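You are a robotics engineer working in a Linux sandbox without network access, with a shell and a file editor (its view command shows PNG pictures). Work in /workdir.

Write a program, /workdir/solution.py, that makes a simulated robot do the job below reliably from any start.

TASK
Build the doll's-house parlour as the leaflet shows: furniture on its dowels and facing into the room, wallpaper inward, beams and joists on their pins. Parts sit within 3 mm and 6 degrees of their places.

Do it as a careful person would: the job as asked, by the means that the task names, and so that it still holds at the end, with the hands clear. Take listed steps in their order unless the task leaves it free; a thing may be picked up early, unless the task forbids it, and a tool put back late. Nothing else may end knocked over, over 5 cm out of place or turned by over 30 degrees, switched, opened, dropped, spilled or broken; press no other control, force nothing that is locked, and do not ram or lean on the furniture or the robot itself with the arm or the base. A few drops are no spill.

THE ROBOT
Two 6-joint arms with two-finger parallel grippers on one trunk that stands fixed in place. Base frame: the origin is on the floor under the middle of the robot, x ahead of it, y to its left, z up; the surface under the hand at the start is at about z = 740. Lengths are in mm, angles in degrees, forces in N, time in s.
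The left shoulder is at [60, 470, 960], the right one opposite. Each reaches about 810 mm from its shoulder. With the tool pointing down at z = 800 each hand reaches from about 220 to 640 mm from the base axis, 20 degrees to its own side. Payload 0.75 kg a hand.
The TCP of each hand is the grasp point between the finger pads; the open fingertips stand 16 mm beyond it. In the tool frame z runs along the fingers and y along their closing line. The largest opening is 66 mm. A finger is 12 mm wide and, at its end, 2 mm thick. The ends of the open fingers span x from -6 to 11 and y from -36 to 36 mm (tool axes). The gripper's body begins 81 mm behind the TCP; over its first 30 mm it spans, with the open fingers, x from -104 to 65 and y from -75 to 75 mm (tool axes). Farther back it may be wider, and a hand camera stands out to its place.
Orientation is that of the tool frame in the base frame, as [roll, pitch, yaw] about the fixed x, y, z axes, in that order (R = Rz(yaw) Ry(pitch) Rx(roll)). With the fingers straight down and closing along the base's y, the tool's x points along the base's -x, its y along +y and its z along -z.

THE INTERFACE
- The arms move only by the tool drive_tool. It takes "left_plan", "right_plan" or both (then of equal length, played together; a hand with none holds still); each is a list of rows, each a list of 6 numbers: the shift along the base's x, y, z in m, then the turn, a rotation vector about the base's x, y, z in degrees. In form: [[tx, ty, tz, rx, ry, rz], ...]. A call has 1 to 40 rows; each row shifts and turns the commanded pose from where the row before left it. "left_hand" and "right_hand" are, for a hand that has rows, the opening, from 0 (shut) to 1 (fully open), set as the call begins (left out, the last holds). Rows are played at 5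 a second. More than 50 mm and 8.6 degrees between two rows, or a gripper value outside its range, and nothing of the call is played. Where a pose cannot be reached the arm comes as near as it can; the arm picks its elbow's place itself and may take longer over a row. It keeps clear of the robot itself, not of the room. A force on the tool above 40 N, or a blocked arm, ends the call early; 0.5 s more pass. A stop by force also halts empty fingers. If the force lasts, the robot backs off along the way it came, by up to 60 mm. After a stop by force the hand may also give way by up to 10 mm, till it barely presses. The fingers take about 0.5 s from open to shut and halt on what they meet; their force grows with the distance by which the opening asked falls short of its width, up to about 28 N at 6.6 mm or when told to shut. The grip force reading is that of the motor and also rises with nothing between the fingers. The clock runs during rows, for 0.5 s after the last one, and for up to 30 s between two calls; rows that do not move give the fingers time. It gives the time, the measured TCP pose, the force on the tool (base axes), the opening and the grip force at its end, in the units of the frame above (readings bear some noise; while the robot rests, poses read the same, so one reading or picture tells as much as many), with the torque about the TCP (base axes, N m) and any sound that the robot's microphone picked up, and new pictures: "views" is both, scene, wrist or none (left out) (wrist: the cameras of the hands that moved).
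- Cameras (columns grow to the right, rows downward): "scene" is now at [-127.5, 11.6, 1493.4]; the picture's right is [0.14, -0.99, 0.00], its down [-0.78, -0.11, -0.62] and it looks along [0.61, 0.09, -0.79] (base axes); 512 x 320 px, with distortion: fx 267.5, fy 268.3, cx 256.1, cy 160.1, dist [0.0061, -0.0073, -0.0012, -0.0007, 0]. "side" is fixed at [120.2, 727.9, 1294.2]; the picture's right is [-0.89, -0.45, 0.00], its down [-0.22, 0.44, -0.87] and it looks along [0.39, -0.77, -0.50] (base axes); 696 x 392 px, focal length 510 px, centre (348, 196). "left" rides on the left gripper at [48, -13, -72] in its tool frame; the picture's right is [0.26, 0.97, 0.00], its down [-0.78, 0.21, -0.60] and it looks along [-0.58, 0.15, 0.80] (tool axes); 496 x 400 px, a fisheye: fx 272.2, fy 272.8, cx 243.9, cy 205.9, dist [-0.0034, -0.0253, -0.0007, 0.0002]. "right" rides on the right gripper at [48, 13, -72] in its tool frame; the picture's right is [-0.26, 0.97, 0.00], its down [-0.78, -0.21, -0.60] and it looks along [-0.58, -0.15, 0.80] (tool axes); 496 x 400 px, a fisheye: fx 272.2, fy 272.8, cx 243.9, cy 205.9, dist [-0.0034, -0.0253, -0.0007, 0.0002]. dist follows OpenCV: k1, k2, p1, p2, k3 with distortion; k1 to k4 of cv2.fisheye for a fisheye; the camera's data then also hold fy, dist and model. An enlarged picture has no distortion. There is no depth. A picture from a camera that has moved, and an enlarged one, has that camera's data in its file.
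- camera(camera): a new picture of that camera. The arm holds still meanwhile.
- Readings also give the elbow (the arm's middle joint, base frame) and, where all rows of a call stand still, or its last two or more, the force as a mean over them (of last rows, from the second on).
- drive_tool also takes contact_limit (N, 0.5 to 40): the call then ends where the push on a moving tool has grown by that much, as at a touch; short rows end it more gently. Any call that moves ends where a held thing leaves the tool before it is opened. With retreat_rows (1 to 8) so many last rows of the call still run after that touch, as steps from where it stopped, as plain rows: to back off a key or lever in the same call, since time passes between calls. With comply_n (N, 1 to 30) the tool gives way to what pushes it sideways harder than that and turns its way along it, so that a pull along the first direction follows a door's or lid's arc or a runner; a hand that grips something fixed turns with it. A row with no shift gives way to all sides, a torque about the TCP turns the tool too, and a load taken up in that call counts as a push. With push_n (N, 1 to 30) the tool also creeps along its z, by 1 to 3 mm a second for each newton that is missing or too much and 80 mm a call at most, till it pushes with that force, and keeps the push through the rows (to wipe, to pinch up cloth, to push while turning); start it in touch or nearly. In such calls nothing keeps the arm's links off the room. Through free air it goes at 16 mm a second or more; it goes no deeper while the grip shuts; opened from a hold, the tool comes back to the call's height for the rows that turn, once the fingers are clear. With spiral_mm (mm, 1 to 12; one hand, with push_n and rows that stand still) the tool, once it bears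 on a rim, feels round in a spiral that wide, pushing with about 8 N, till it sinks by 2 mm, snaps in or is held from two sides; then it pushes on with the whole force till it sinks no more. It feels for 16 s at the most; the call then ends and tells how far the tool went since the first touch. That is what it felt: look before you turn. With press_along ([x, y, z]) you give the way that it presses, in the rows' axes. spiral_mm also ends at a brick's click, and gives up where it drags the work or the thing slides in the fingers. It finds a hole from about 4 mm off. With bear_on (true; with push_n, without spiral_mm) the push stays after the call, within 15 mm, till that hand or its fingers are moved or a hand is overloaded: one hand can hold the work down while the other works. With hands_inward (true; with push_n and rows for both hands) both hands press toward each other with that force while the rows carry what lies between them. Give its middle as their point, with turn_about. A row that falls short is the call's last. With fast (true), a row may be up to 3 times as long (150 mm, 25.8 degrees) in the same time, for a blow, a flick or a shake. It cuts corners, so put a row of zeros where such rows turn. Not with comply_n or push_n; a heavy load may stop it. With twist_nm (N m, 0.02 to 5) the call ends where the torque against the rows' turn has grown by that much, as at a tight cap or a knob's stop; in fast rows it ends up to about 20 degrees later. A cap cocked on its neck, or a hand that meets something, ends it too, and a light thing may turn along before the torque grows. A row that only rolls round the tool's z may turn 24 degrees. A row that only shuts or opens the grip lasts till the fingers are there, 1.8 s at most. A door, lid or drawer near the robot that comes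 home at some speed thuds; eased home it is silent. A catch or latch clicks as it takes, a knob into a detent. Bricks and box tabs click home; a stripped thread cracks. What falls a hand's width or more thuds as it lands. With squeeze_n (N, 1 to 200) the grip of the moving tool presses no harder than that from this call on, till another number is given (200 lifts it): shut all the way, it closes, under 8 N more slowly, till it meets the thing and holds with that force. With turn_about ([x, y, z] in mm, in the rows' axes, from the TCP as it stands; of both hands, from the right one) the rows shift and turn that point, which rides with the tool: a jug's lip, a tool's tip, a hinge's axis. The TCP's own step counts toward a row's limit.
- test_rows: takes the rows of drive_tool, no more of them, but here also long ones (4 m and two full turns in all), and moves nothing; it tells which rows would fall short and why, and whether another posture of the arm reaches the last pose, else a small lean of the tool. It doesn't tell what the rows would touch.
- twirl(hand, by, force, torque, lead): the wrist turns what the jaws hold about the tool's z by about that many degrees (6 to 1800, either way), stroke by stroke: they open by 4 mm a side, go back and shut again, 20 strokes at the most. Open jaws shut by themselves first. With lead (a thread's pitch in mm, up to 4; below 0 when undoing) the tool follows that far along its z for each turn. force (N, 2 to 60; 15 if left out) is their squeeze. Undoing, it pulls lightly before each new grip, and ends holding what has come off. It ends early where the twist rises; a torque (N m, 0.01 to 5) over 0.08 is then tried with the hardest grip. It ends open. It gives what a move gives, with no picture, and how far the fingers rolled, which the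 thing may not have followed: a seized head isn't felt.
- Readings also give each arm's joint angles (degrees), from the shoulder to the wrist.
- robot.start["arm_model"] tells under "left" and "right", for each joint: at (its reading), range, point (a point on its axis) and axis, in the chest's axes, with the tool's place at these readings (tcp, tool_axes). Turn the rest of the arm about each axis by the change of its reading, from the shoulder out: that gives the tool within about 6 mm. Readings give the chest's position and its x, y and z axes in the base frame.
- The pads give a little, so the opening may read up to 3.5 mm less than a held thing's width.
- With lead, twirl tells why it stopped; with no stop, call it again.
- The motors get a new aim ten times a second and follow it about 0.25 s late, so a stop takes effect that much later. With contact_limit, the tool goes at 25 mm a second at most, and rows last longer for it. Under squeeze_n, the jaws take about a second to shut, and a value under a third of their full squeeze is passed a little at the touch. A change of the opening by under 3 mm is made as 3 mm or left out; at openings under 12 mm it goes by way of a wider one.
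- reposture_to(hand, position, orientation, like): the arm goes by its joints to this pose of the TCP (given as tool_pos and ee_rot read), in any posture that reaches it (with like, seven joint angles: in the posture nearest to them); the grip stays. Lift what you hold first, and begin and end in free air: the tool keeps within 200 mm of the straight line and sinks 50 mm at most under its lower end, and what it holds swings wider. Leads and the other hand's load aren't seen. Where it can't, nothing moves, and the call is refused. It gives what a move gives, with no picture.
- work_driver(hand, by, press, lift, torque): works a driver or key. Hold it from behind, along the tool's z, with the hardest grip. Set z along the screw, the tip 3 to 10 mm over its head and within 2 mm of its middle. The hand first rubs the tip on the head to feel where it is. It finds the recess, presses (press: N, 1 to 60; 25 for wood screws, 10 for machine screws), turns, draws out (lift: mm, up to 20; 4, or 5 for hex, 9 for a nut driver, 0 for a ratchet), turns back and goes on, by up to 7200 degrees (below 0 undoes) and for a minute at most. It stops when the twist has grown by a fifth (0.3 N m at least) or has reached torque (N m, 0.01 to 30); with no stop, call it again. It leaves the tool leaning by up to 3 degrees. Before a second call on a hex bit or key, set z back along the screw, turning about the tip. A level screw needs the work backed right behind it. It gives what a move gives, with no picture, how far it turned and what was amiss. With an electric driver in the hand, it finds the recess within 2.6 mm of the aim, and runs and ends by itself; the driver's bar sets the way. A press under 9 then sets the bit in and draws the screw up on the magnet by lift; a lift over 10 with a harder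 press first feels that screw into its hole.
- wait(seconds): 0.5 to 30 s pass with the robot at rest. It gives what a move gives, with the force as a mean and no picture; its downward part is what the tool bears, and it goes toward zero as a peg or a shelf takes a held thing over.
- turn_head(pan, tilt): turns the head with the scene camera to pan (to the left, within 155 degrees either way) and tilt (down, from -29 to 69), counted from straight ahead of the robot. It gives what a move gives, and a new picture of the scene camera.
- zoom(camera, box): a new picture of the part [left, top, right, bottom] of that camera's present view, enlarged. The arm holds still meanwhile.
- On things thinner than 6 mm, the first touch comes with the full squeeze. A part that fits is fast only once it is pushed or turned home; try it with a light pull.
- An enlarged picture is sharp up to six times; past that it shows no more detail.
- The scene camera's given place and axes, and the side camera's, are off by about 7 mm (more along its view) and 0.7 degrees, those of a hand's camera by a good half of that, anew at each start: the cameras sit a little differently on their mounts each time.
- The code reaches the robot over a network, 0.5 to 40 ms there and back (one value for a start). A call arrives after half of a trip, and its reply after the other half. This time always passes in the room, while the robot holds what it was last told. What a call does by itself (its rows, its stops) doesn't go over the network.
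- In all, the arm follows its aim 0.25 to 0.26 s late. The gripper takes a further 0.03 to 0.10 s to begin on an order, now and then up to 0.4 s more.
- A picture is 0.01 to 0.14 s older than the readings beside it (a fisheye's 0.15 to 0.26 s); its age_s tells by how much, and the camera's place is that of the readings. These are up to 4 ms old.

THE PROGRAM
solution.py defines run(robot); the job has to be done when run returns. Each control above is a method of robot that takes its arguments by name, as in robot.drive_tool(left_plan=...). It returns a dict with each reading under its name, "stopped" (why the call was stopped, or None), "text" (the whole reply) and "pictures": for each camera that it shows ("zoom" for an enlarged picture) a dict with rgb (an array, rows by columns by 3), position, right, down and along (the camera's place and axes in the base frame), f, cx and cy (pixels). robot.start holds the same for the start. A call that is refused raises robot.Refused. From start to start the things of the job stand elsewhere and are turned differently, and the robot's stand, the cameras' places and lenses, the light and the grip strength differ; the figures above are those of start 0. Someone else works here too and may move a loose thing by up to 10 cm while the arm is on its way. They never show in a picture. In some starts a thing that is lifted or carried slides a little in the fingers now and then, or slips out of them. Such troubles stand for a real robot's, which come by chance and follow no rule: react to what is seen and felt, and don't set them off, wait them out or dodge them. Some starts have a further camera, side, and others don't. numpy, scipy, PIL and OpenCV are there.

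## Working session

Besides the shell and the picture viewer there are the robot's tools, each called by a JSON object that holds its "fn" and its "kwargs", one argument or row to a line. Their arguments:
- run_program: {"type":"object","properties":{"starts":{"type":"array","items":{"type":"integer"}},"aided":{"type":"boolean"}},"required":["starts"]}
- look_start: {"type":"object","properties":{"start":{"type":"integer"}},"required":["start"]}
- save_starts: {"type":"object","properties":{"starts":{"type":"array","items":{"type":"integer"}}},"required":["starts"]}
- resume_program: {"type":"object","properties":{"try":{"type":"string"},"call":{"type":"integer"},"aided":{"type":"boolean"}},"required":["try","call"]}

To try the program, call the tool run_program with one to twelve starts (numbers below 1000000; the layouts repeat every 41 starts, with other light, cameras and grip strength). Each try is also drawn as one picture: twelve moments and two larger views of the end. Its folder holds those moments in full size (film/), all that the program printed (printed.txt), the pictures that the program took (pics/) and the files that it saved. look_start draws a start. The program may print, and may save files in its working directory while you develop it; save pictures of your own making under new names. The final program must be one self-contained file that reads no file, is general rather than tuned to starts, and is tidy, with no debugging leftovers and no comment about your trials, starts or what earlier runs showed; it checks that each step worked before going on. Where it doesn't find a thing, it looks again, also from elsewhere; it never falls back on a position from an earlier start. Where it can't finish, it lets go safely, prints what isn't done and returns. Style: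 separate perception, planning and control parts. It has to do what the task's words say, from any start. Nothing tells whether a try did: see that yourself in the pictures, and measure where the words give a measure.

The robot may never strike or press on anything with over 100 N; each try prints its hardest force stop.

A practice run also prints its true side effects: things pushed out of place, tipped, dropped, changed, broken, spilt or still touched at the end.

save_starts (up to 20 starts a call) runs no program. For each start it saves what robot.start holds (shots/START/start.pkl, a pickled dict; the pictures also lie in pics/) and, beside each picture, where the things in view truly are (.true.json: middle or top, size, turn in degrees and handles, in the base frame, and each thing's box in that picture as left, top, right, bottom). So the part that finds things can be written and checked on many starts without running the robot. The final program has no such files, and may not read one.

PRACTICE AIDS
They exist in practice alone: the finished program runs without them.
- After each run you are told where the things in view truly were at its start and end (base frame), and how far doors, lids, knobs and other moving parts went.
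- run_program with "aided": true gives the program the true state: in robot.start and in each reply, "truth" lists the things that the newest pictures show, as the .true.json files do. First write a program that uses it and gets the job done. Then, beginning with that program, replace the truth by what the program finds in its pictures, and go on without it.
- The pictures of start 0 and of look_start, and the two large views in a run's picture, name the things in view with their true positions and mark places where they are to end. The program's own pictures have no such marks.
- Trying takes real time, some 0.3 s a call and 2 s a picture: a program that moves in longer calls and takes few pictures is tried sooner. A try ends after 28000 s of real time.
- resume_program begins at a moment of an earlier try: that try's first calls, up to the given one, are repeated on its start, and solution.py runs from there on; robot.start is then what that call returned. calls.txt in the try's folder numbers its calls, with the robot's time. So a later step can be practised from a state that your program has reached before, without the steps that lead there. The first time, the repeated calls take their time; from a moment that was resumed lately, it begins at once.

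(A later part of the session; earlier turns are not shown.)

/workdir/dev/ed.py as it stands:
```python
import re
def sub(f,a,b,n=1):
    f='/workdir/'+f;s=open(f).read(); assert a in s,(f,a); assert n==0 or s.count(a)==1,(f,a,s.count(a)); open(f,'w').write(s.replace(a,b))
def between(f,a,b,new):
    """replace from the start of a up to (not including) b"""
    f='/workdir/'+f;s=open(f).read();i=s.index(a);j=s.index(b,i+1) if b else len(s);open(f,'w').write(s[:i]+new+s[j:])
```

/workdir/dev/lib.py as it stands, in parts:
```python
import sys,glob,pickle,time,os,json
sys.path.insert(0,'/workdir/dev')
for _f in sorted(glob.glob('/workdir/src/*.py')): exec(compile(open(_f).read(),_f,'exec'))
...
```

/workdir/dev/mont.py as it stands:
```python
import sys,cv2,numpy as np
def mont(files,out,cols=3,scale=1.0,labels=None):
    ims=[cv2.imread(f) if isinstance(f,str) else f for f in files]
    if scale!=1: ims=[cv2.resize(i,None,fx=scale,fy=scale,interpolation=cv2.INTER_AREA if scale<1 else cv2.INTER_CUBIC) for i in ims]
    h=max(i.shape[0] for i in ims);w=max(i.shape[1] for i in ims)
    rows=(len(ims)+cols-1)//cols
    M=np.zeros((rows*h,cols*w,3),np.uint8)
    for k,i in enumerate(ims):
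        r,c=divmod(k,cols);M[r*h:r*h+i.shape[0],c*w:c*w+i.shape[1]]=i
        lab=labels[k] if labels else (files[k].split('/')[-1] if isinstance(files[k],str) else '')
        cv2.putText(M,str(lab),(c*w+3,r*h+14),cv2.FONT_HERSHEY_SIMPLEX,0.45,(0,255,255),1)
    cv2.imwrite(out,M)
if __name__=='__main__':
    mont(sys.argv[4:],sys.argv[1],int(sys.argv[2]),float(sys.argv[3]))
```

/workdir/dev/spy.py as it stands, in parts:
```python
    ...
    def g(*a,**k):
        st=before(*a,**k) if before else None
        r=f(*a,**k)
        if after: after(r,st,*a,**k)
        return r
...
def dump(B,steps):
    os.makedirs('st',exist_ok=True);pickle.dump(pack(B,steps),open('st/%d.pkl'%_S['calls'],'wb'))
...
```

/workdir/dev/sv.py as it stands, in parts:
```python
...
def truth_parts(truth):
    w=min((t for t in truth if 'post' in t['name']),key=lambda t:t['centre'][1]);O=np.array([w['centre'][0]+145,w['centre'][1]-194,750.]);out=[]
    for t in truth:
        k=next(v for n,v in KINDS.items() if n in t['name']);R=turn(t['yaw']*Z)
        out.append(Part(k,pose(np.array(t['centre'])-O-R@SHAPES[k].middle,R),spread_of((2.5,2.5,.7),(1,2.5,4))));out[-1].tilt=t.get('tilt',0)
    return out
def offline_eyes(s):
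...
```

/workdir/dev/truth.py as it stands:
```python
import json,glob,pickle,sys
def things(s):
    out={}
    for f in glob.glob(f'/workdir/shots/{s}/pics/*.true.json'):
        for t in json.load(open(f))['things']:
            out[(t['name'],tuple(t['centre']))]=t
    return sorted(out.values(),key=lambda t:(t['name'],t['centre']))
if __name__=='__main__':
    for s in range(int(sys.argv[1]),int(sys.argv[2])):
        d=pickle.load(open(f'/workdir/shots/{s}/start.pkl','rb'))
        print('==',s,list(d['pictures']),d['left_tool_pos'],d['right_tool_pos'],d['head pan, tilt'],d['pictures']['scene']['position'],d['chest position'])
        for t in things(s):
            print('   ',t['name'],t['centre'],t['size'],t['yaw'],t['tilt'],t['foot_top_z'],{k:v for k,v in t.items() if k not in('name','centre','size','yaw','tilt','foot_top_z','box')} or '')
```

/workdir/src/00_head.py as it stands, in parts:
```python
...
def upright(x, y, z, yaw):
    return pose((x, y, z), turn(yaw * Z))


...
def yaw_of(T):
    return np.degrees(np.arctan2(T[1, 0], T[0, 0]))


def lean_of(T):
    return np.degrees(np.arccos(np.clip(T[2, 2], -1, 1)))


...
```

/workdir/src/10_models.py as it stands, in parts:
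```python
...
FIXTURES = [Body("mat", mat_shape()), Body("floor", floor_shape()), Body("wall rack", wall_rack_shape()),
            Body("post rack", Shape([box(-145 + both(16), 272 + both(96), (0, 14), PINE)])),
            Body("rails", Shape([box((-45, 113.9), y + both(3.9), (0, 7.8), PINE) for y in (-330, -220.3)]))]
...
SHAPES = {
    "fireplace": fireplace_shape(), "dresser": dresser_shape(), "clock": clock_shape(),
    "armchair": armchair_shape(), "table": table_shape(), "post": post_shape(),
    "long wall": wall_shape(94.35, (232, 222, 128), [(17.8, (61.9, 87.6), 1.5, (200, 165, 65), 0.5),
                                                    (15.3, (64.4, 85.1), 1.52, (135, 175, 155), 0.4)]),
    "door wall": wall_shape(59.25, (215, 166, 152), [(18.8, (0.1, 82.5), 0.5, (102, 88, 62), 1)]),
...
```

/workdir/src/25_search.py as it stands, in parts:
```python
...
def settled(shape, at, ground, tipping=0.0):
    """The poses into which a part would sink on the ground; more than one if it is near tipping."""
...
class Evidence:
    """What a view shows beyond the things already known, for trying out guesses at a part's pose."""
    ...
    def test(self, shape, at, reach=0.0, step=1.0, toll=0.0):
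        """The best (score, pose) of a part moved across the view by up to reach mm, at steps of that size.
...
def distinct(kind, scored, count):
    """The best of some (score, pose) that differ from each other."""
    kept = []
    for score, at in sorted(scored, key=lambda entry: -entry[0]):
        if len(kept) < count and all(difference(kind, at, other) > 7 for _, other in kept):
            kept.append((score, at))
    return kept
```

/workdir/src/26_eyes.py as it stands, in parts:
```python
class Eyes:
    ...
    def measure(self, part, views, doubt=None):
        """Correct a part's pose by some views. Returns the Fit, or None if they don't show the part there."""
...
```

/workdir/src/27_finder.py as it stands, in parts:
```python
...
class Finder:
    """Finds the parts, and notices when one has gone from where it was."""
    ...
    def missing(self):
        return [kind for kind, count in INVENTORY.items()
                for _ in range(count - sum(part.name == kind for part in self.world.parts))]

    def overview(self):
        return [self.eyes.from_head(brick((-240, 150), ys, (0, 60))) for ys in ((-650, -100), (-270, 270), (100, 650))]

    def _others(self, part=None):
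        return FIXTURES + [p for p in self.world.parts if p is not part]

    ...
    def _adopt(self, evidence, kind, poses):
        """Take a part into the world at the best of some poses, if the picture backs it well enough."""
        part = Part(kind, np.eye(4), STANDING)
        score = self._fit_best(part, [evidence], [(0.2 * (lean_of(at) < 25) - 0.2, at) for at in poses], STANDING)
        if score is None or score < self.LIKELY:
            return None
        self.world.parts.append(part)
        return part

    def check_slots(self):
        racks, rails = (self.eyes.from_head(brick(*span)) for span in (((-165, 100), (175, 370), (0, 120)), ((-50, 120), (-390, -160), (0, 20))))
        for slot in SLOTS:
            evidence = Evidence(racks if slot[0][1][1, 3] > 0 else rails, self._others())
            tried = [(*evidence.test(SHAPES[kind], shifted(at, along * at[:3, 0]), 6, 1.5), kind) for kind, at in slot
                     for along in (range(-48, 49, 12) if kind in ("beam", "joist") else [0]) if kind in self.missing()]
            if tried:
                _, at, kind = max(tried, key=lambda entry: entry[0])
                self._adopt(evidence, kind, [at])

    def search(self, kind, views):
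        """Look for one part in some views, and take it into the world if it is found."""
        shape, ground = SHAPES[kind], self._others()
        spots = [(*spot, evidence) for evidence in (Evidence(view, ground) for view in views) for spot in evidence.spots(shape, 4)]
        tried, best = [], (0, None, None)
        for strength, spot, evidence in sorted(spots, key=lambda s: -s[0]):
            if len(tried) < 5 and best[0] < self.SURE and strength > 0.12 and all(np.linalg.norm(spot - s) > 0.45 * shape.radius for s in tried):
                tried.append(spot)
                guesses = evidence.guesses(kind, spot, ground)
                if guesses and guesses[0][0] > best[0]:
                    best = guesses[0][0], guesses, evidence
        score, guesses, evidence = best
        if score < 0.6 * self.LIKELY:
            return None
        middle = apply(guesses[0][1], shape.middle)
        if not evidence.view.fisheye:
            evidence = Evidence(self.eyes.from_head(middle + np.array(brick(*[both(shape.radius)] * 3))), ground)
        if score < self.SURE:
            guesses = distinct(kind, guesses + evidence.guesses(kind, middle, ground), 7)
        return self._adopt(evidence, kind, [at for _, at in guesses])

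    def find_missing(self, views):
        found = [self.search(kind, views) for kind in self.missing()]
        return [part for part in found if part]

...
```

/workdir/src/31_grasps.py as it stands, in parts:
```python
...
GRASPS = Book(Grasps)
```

```bash
cd /workdir; cat > /tmp/e.py <<'E'
import sys;sys.path.insert(0,'/workdir/dev')
from ed import *
f='src/27_finder.py'
between(f,'            tried = [(*evidence.test(SHAPES[kind], shifted','    def search','''            tried = {kind: [] for kind, _ in slot if kind in self.missing()}
            for kind, at in slot:
                ways = itertools.product(range(-48, 49, 12), (-8, -4, 0, 4, 8)) if kind in ("beam", "joist") else [(0, 0)]
                if kind in tried:
                    tried[kind] += [evidence.test(SHAPES[kind], at @ upright(along, 0, 0, yaw), 8, 1.5) for along, yaw in ways]
            if tried:
                kind = max(tried, key=lambda k: max(score for score, _ in tried[k]))
                poses = [at for _, at in distinct(kind, tried[kind], 2)]
                if kind in ("beam", "joist"):
                    poses += [rest for at in poses for rest in settled(SHAPES[kind], at, FIXTURES, 12)]
                self._adopt(evidence, kind, poses)

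''')
sub(f,'[(0.2 * (lean_of(at) < 25) - 0.2, at) for at in poses]','[(-0.2 * (lean_of(at) > 25), at) for at in poses]')
E
python /tmp/e.py; cat > dev/s8.py <<'E'
from sv import *
for s in map(int,sys.argv[1:]):
    d,w,e,views=offline_eyes(s);T=truth_parts(d['scene']['truth']);F=Finder(w,e);t=time.time()
    F.check_slots();t1=time.time()-t;F.find_missing(F.overview());out=[]
    for p in w.parts:
        tp=min((q for q in T if q.name==p.name),key=lambda q:np.linalg.norm(q.middle-p.middle));er=np.linalg.norm(p.middle-tp.middle)
        if er>1.6 or abs(lean_of(p.pose)-tp.tilt)>2.5: out.append('%s e%.1f l%.0f'%(p.name,er,lean_of(p.pose)-tp.tilt))
    print(s,F.missing(),out,'%.1f %.1f'%(t1,time.time()-t),flush=True)
    pickle.dump([(p.name,p.pose) for p in w.parts],open('/workdir/dev/worlds/%d.pkl'%s,'wb'))
E
mkdir -p dev/worlds; cd dev; export OMP_NUM_THREADS=1; (python s8.py 1 2 3 7 8 > /tmp/a.txt 2>&1 &  python s8.py 11 14 17 25 28 > /tmp/b.txt 2>&1; wait); cat /tmp/a.txt /tmp/b.txt; python - <<'E'
from lib import *
for k in SHAPES:
    t=time.time();g=GRASPS[k];print(k,len(g.poses),g.families,'%.1f'%(time.time()-t))
E
```

```text
1 [] [] 2.1 22.6
2 [] [] 2.2 40.4
3 [] ['armchair e1.5 l-3'] 2.1 36.9
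7 [] [] 2.1 36.9
8 [] [] 2.1 37.3
11 [] [] 2.3 53.2
14 [] ['beam e12.4 l-1'] 2.3 21.7
17 [] ['door wall e1.6 l-1'] 2.1 37.8
25 [] ['armchair e2.1 l-3'] 2.2 47.2
28 [] [] 2.1 35.1
fireplace 4148 4148 0.3
dresser 12986 12986 0.6
clock 1754 1754 0.2
armchair 3848 3848 0.2
table 21408 892 0.0
post 10560 2640 0.1
long wall 8676 8676 0.6
door wall 9488 9488 0.4
window wall 8232 8232 0.5
beam 7252 3626 0.1
joist 9840 4920 0.1
```

```bash
cd /workdir/dev; cat > /tmp/t.py <<'E'
from sv import *
for s in (14,28,1,3):
    d,w,e,views=offline_eyes(s);T=truth_parts(d['scene']['truth']);F=Finder(w,e);F.check_slots()
    for p in w.parts[7:]:
        tp=min((q for q in T if q.name==p.name),key=lambda q:np.linalg.norm(q.middle-p.middle));v=views[-2];f=e.measure(p,[v])
        print(s,p.name,p.middle,tp.middle,'%.1f %.1f'%(yaw_of(tp.pose),tp.tilt),'share %.2f score %.2f'%(f.share,Evidence(v,F._others(p)).test(p.shape,p.pose)[0]))
E
PYTHONPATH=. python /tmp/t.py
```

```text
Traceback (most recent call last):
  File "/tmp/t.py", line 1, in <module>
    from sv import *
  File "/workdir/dev/sv.py", line 1, in <module>
    from lib import *
  File "/workdir/dev/lib.py", line 3, in <module>
    for _f in sorted(glob.glob('/workdir/src/*.py')): exec(compile(open(_f).read(),_f,'exec'))
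                                                      ~~~~^^^^^^^^^^^^^^^^^^^^^^^^^^^^^^^^^^^^
  File "/workdir/src/00_head.py", line 9, in <module>
    import cv2
ModuleNotFoundError: No module named 'cv2'
```

```bash
cd /workdir/dev; cp /tmp/t.py t.py; OMP_NUM_THREADS=1 python t.py
```

```text
14 joist [ -38.86 -276.25   11.98] [ -36. -275.   12.] -90.0 0.0 share 0.69 score 1.01
14 joist [   3.74 -277.11   12.05] [   6. -276.   12.] -90.0 0.0 share 0.69 score 1.01
14 beam [  49.38 -331.94   17.64] [  52. -344.   16.] -88.0 7.0 share 0.65 score 0.70
14 beam [ 100.08 -276.5    17.17] [ 102. -275.   17.] -90.0 0.0 share 0.69 score 0.77
28 joist [ -37.81 -276.01   12.25] [ -37. -275.   12.] -90.0 0.0 share 0.69 score 1.01
28 joist [   4.9  -276.84   12.06] [   6. -276.   12.] -90.0 0.0 share 0.70 score 1.00
28 beam [  55.95 -242.86   17.14] [  57. -242.   17.] -93.0 0.0 share 0.74 score 0.96
28 beam [ 101.16 -276.02   17.09] [ 102. -275.   17.] -90.0 0.0 share 0.70 score 0.80
1 joist [ -38.92 -276.52   12.38] [ -37. -275.   12.] -90.0 0.0 share 0.63 score 0.91
1 joist [   3.89 -277.46   12.09] [   6. -276.   12.] -90.0 0.0 share 0.71 score 1.02
1 beam [  51.09 -300.84   17.11] [  53. -299.   17.] 91.0 0.0 share 0.75 score 0.95
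1 beam [  99.94 -276.73   17.24] [ 102. -275.   17.] -90.0 0.0 share 0.69 score 0.78
3 joist [ -38.14 -276.09   12.25] [ -37. -275.   12.] -90.0 0.0 share 0.69 score 0.95
3 joist [   4.56 -277.     12.09] [   6. -276.   12.] -90.0 0.0 share 0.70 score 1.00
3 beam [  52.69 -276.19   17.18] [  54. -275.   17.] -90.0 0.0 share 0.75 score 0.93
3 beam [ 100.65 -276.26   17.39] [ 102. -275.   17.] -90.0 0.0 share 0.65 score 0.87
```

```bash
cd /workdir; sed -i 's/range(-48, 49, 12), (-8, -4, 0, 4, 8)/range(-96, 97, 12), (-8, -4, 0, 4, 8)/' src/27_finder.py; cd dev; sed -i 's/(14,28,1,3)/(14,28)/' t.py; OMP_NUM_THREADS=1 python t.py | grep beam; OMP_NUM_THREADS=1 python s8.py 14
```

```text
14 beam [  50.45 -345.99   15.37] [  52. -344.   16.] -88.0 7.0 share 0.78 score 0.89
14 beam [ 100.08 -276.5    17.17] [ 102. -275.   17.] -90.0 0.0 share 0.69 score 0.77
28 beam [  55.95 -242.86   17.14] [  57. -242.   17.] -93.0 0.0 share 0.74 score 0.96
28 beam [ 101.16 -276.02   17.09] [ 102. -275.   17.] -90.0 0.0 share 0.70 score 0.80
14 [] [] 2.2 18.8
```

```bash
cd /workdir; grep -h "closed\|plan \|FITTED\|PART" runs/01[89]_*/log.txt runs/021_*/log.txt | cut -c1-170 | head -90; grep -h "open . 0" runs/021_*/log.txt | head -8
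```

```text
 plan fireplace (np.float64(2.8), ['r w18 at[ 0  0 50] tilt50 az-78']) 0.7s
PART fireplace c13
 plan fireplace (np.float64(2.8), ['r w18 at[ 0  0 50] tilt50 az-78']) 0.2s
 closed right 17.9 17.1 c20
 FITTED fireplace [-0.39  0.07 -0.36] lean 0.1 t 78 c38
 plan dresser (np.float64(9.3), ['r w14 at[-12   2  78] tilt50 az-7']) 1.5s
PART dresser c38
 plan dresser (np.float64(9.3), ['r w14 at[-12   2  78] tilt50 az-7']) 0.5s
 closed right 13.75 13.0 c45
 FITTED dresser [ 0.28 -0.32 -0.38] lean 0.1 t 138 c65
 plan clock (np.float64(0.1), ['r w11 at[ 0  0 36] tilt20 az90']) 0.3s
PART clock c65
 plan clock (np.float64(0.1), ['r w11 at[ 0  0 36] tilt20 az90']) 0.1s
 plan clock (np.float64(0.1), ['r w11 at[ 0  0 36] tilt20 az90']) 0.5s
PART clock c65
 plan clock (np.float64(0.1), ['r w11 at[ 0  0 36] tilt20 az90']) 0.1s
 closed right 11.4 10.8 c72
 FITTED clock [-0.04  0.04 -0.07] lean 0.2 t 185 c94
 plan table (np.float64(4.8), ['r w42 at[ 0  0 26] tilt20 az-127']) 1.9s
PART table c94
 plan table (np.float64(4.8), ['r w42 at[ 0  0 26] tilt20 az-127']) 1.8s
 plan table (np.float64(4.8), ['r w42 at[ 0  0 26] tilt20 az-127']) 1.9s
PART table c94
 plan table (np.float64(4.8), ['r w42 at[ 0  0 26] tilt20 az-127']) 2.1s
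 closed right 42.0 38.4 c101
 FITTED table [0.46 0.46 0.12] lean 0.5 t 239 c124
 plan armchair (np.float64(0.6), ['r w34 at[ 0  0 19] tilt0 az99']) 0.7s
PART armchair c124
 plan armchair (np.float64(0.6), ['r w34 at[ 0  0 19] tilt0 az99']) 0.3s
 closed right 33.6 32.9 c132
 FITTED armchair [-0.27 -0.36 -0.18] lean 0.7 t 291 c156
 plan post (np.float64(0.9), ['l w18 at[  0   0 100] tilt70 az-90']) 1.0s
 plan post (np.float64(0.9), ['l w18 at[  0   0 100] tilt70 az0']) 1.0s
 plan post (np.float64(0.9), ['l w18 at[  0   0 100] tilt70 az0']) 1.4s
 plan post (np.float64(0.9), ['l w18 at[  0   0 100] tilt70 az0']) 1.2s
PART post c156
 plan post (np.float64(0.9), ['l w18 at[  0   0 100] tilt70 az-90']) 1.0s
 closed left 17.5 17.1 c162
 FITTED post [-0.13  0.04 -0.1 ] lean 0.2 t 392 c215
 plan post (np.float64(3.9), ['l w18 at[ 0  0 55] tilt80 az0', 'r w18 at[ 0  0 92] tilt60 az-180']) 1.2s
 plan post (np.float64(1.1), ['r w18 at[  0   0 100] tilt50 az90']) 1.3s
 plan post (np.float64(0.1), ['r w18 at[ 0  0 48] tilt40 az90']) 1.2s
PART post c215
 plan post (np.float64(1.1), ['r w18 at[  0   0 100] tilt50 az90']) 1.2s
 closed right 17.5 17.1 c222
 FITTED post [0.22 0.08 0.13] lean 0.1 t 468 c260
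 plan post (np.float64(0.1), ['l w18 at[ 0  0 48] tilt20 az-180']) 1.5s
 plan post (np.float64(0.1), ['l w18 at[ 0  0 48] tilt20 az-180']) 1.6s
PART post c260
 plan post (np.float64(0.1), ['l w18 at[ 0  0 48] tilt20 az-180']) 1.3s
 closed left 17.5 17.1 c266
 FITTED post [-0.02  0.51 -0.05] lean 0.6 t 515 c286
 plan post (np.float64(0.1), ['r w18 at[ 0  0 55] tilt30 az90']) 1.3s
PART post c286
 plan post (np.float64(0.1), ['r w18 at[ 0  0 55] tilt30 az90']) 1.2s
 closed right 17.5 17.1 c293
 FITTED post [-0.21  0.41 -1.07] lean 0.2 t 562 c311
 plan long wall (np.float64(6.1), ['l w4 at[-26   0  99] tilt70 az-90', 'r w4 at[13  0 99] tilt50 az90']) 2.0s
PART long wall c311
 plan long wall (np.float64(6.1), ['l w4 at[-26   0  99] tilt70 az-90', 'r w4 at[13  0 99] tilt50 az90']) 1.5s
 closed left 4.0 3.1 c318
 plan long wall (np.float64(5.4), ['l w4 at[-26   0  98] tilt69 az-91', 'r w4 at[13  0 99] tilt50 az90']) 1.2s
 closed right 4.0 4.3 c327
 FITTED long wall [-0.15 -0.62  0.16] lean 0.1 t 648 c349
 plan window wall (np.float64(2.6), ['l w4 at[  0   0 105] tilt40 az-90']) 2.5s
PART window wall c349
 plan window wall (np.float64(2.6), ['l w4 at[  0   0 105] tilt40 az-90']) 1.7s
 closed left 4.0 2.8 c355
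 FITTED window wall [ 1.   -0.05 -0.73] lean 0.1 t 694 c374
 plan door wall (np.float64(4.4), ['l w4 at[-40   0  47] tilt70 az-90', 'r w4 at[ 0  0 99] tilt30 az-0']) 2.5s
PART door wall c374
 plan door wall (np.float64(4.4), ['l w4 at[-40   0  47] tilt70 az-90', 'r w4 at[ 0  0 99] tilt30 az-0']) 2.0s
 closed left 4.0 2.8 c382
 plan door wall (np.float64(3.9), ['l w4 at[-41   0  47] tilt70 az-89', 'r w4 at[ 0  0 99] tilt20 az-0']) 1.5s
 closed right 4.0 2.8 c390
 FITTED door wall [ 0.39  0.9  -1.26] lean 0.3 t 783 c414
 plan beam (np.float64(4.8), ['r w18 at[10  0  8] tilt40 az90']) 1.1s
 plan beam (np.float64(4.8), ['r w18 at[10  0  8] tilt40 az90']) 1.2s
PART beam c414
 plan beam (np.float64(4.8), ['r w18 at[10  0  8] tilt40 az90']) 1.0s
 closed right 18.0 17.1 c421
 FITTED beam [ 0.29  0.11 -0.48] lean 0.4 t 827 c439
 plan beam (np.float64(4.3), ['r w18 at[10  0  8] tilt0 az-90']) 1.3s
PART beam c439
 plan beam (np.float64(4.3), ['r w18 at[10  0  8] tilt0 az-90']) 1.5s
 closed right 18.0 17.1 c446
 FITTED beam [ 0.23  0.44 -0.21] lean 0.1 t 876 c468
 plan joist (np.float64(4.8), ['r w13 at[-8  0  8] tilt40 az90']) 2.4s
 plan joist (np.float64(4.8), ['r w13 at[-8  0  8] tilt40 az90']) 1.9s
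PART joist c468
  open r 0 -> 38.4 grip 30.4 F [-1.2 -1.2  0. ]
  open r 0 -> 38.4 grip 30.5 F [-1.3 -1.  -0.2]
  open r 0 -> 32.9 grip 30.0 F [-1.3  0.9 -0.6]
  open r 0 -> 32.9 grip 30.4 F [-0.3  0.2 -0.1]
  open l 0 -> 17.1 grip 29.6 F [ 0.7 -0.4  0. ]
  open l 0 -> 17.1 grip 30.0 F [-0.1 -0.5  0.4]
  open r 0 -> 17.1 grip 30.1 F [0.3 0.4 0. ]
  open r 0 -> 17.1 grip 30.3 F [0.1 0.1 0.7]
```

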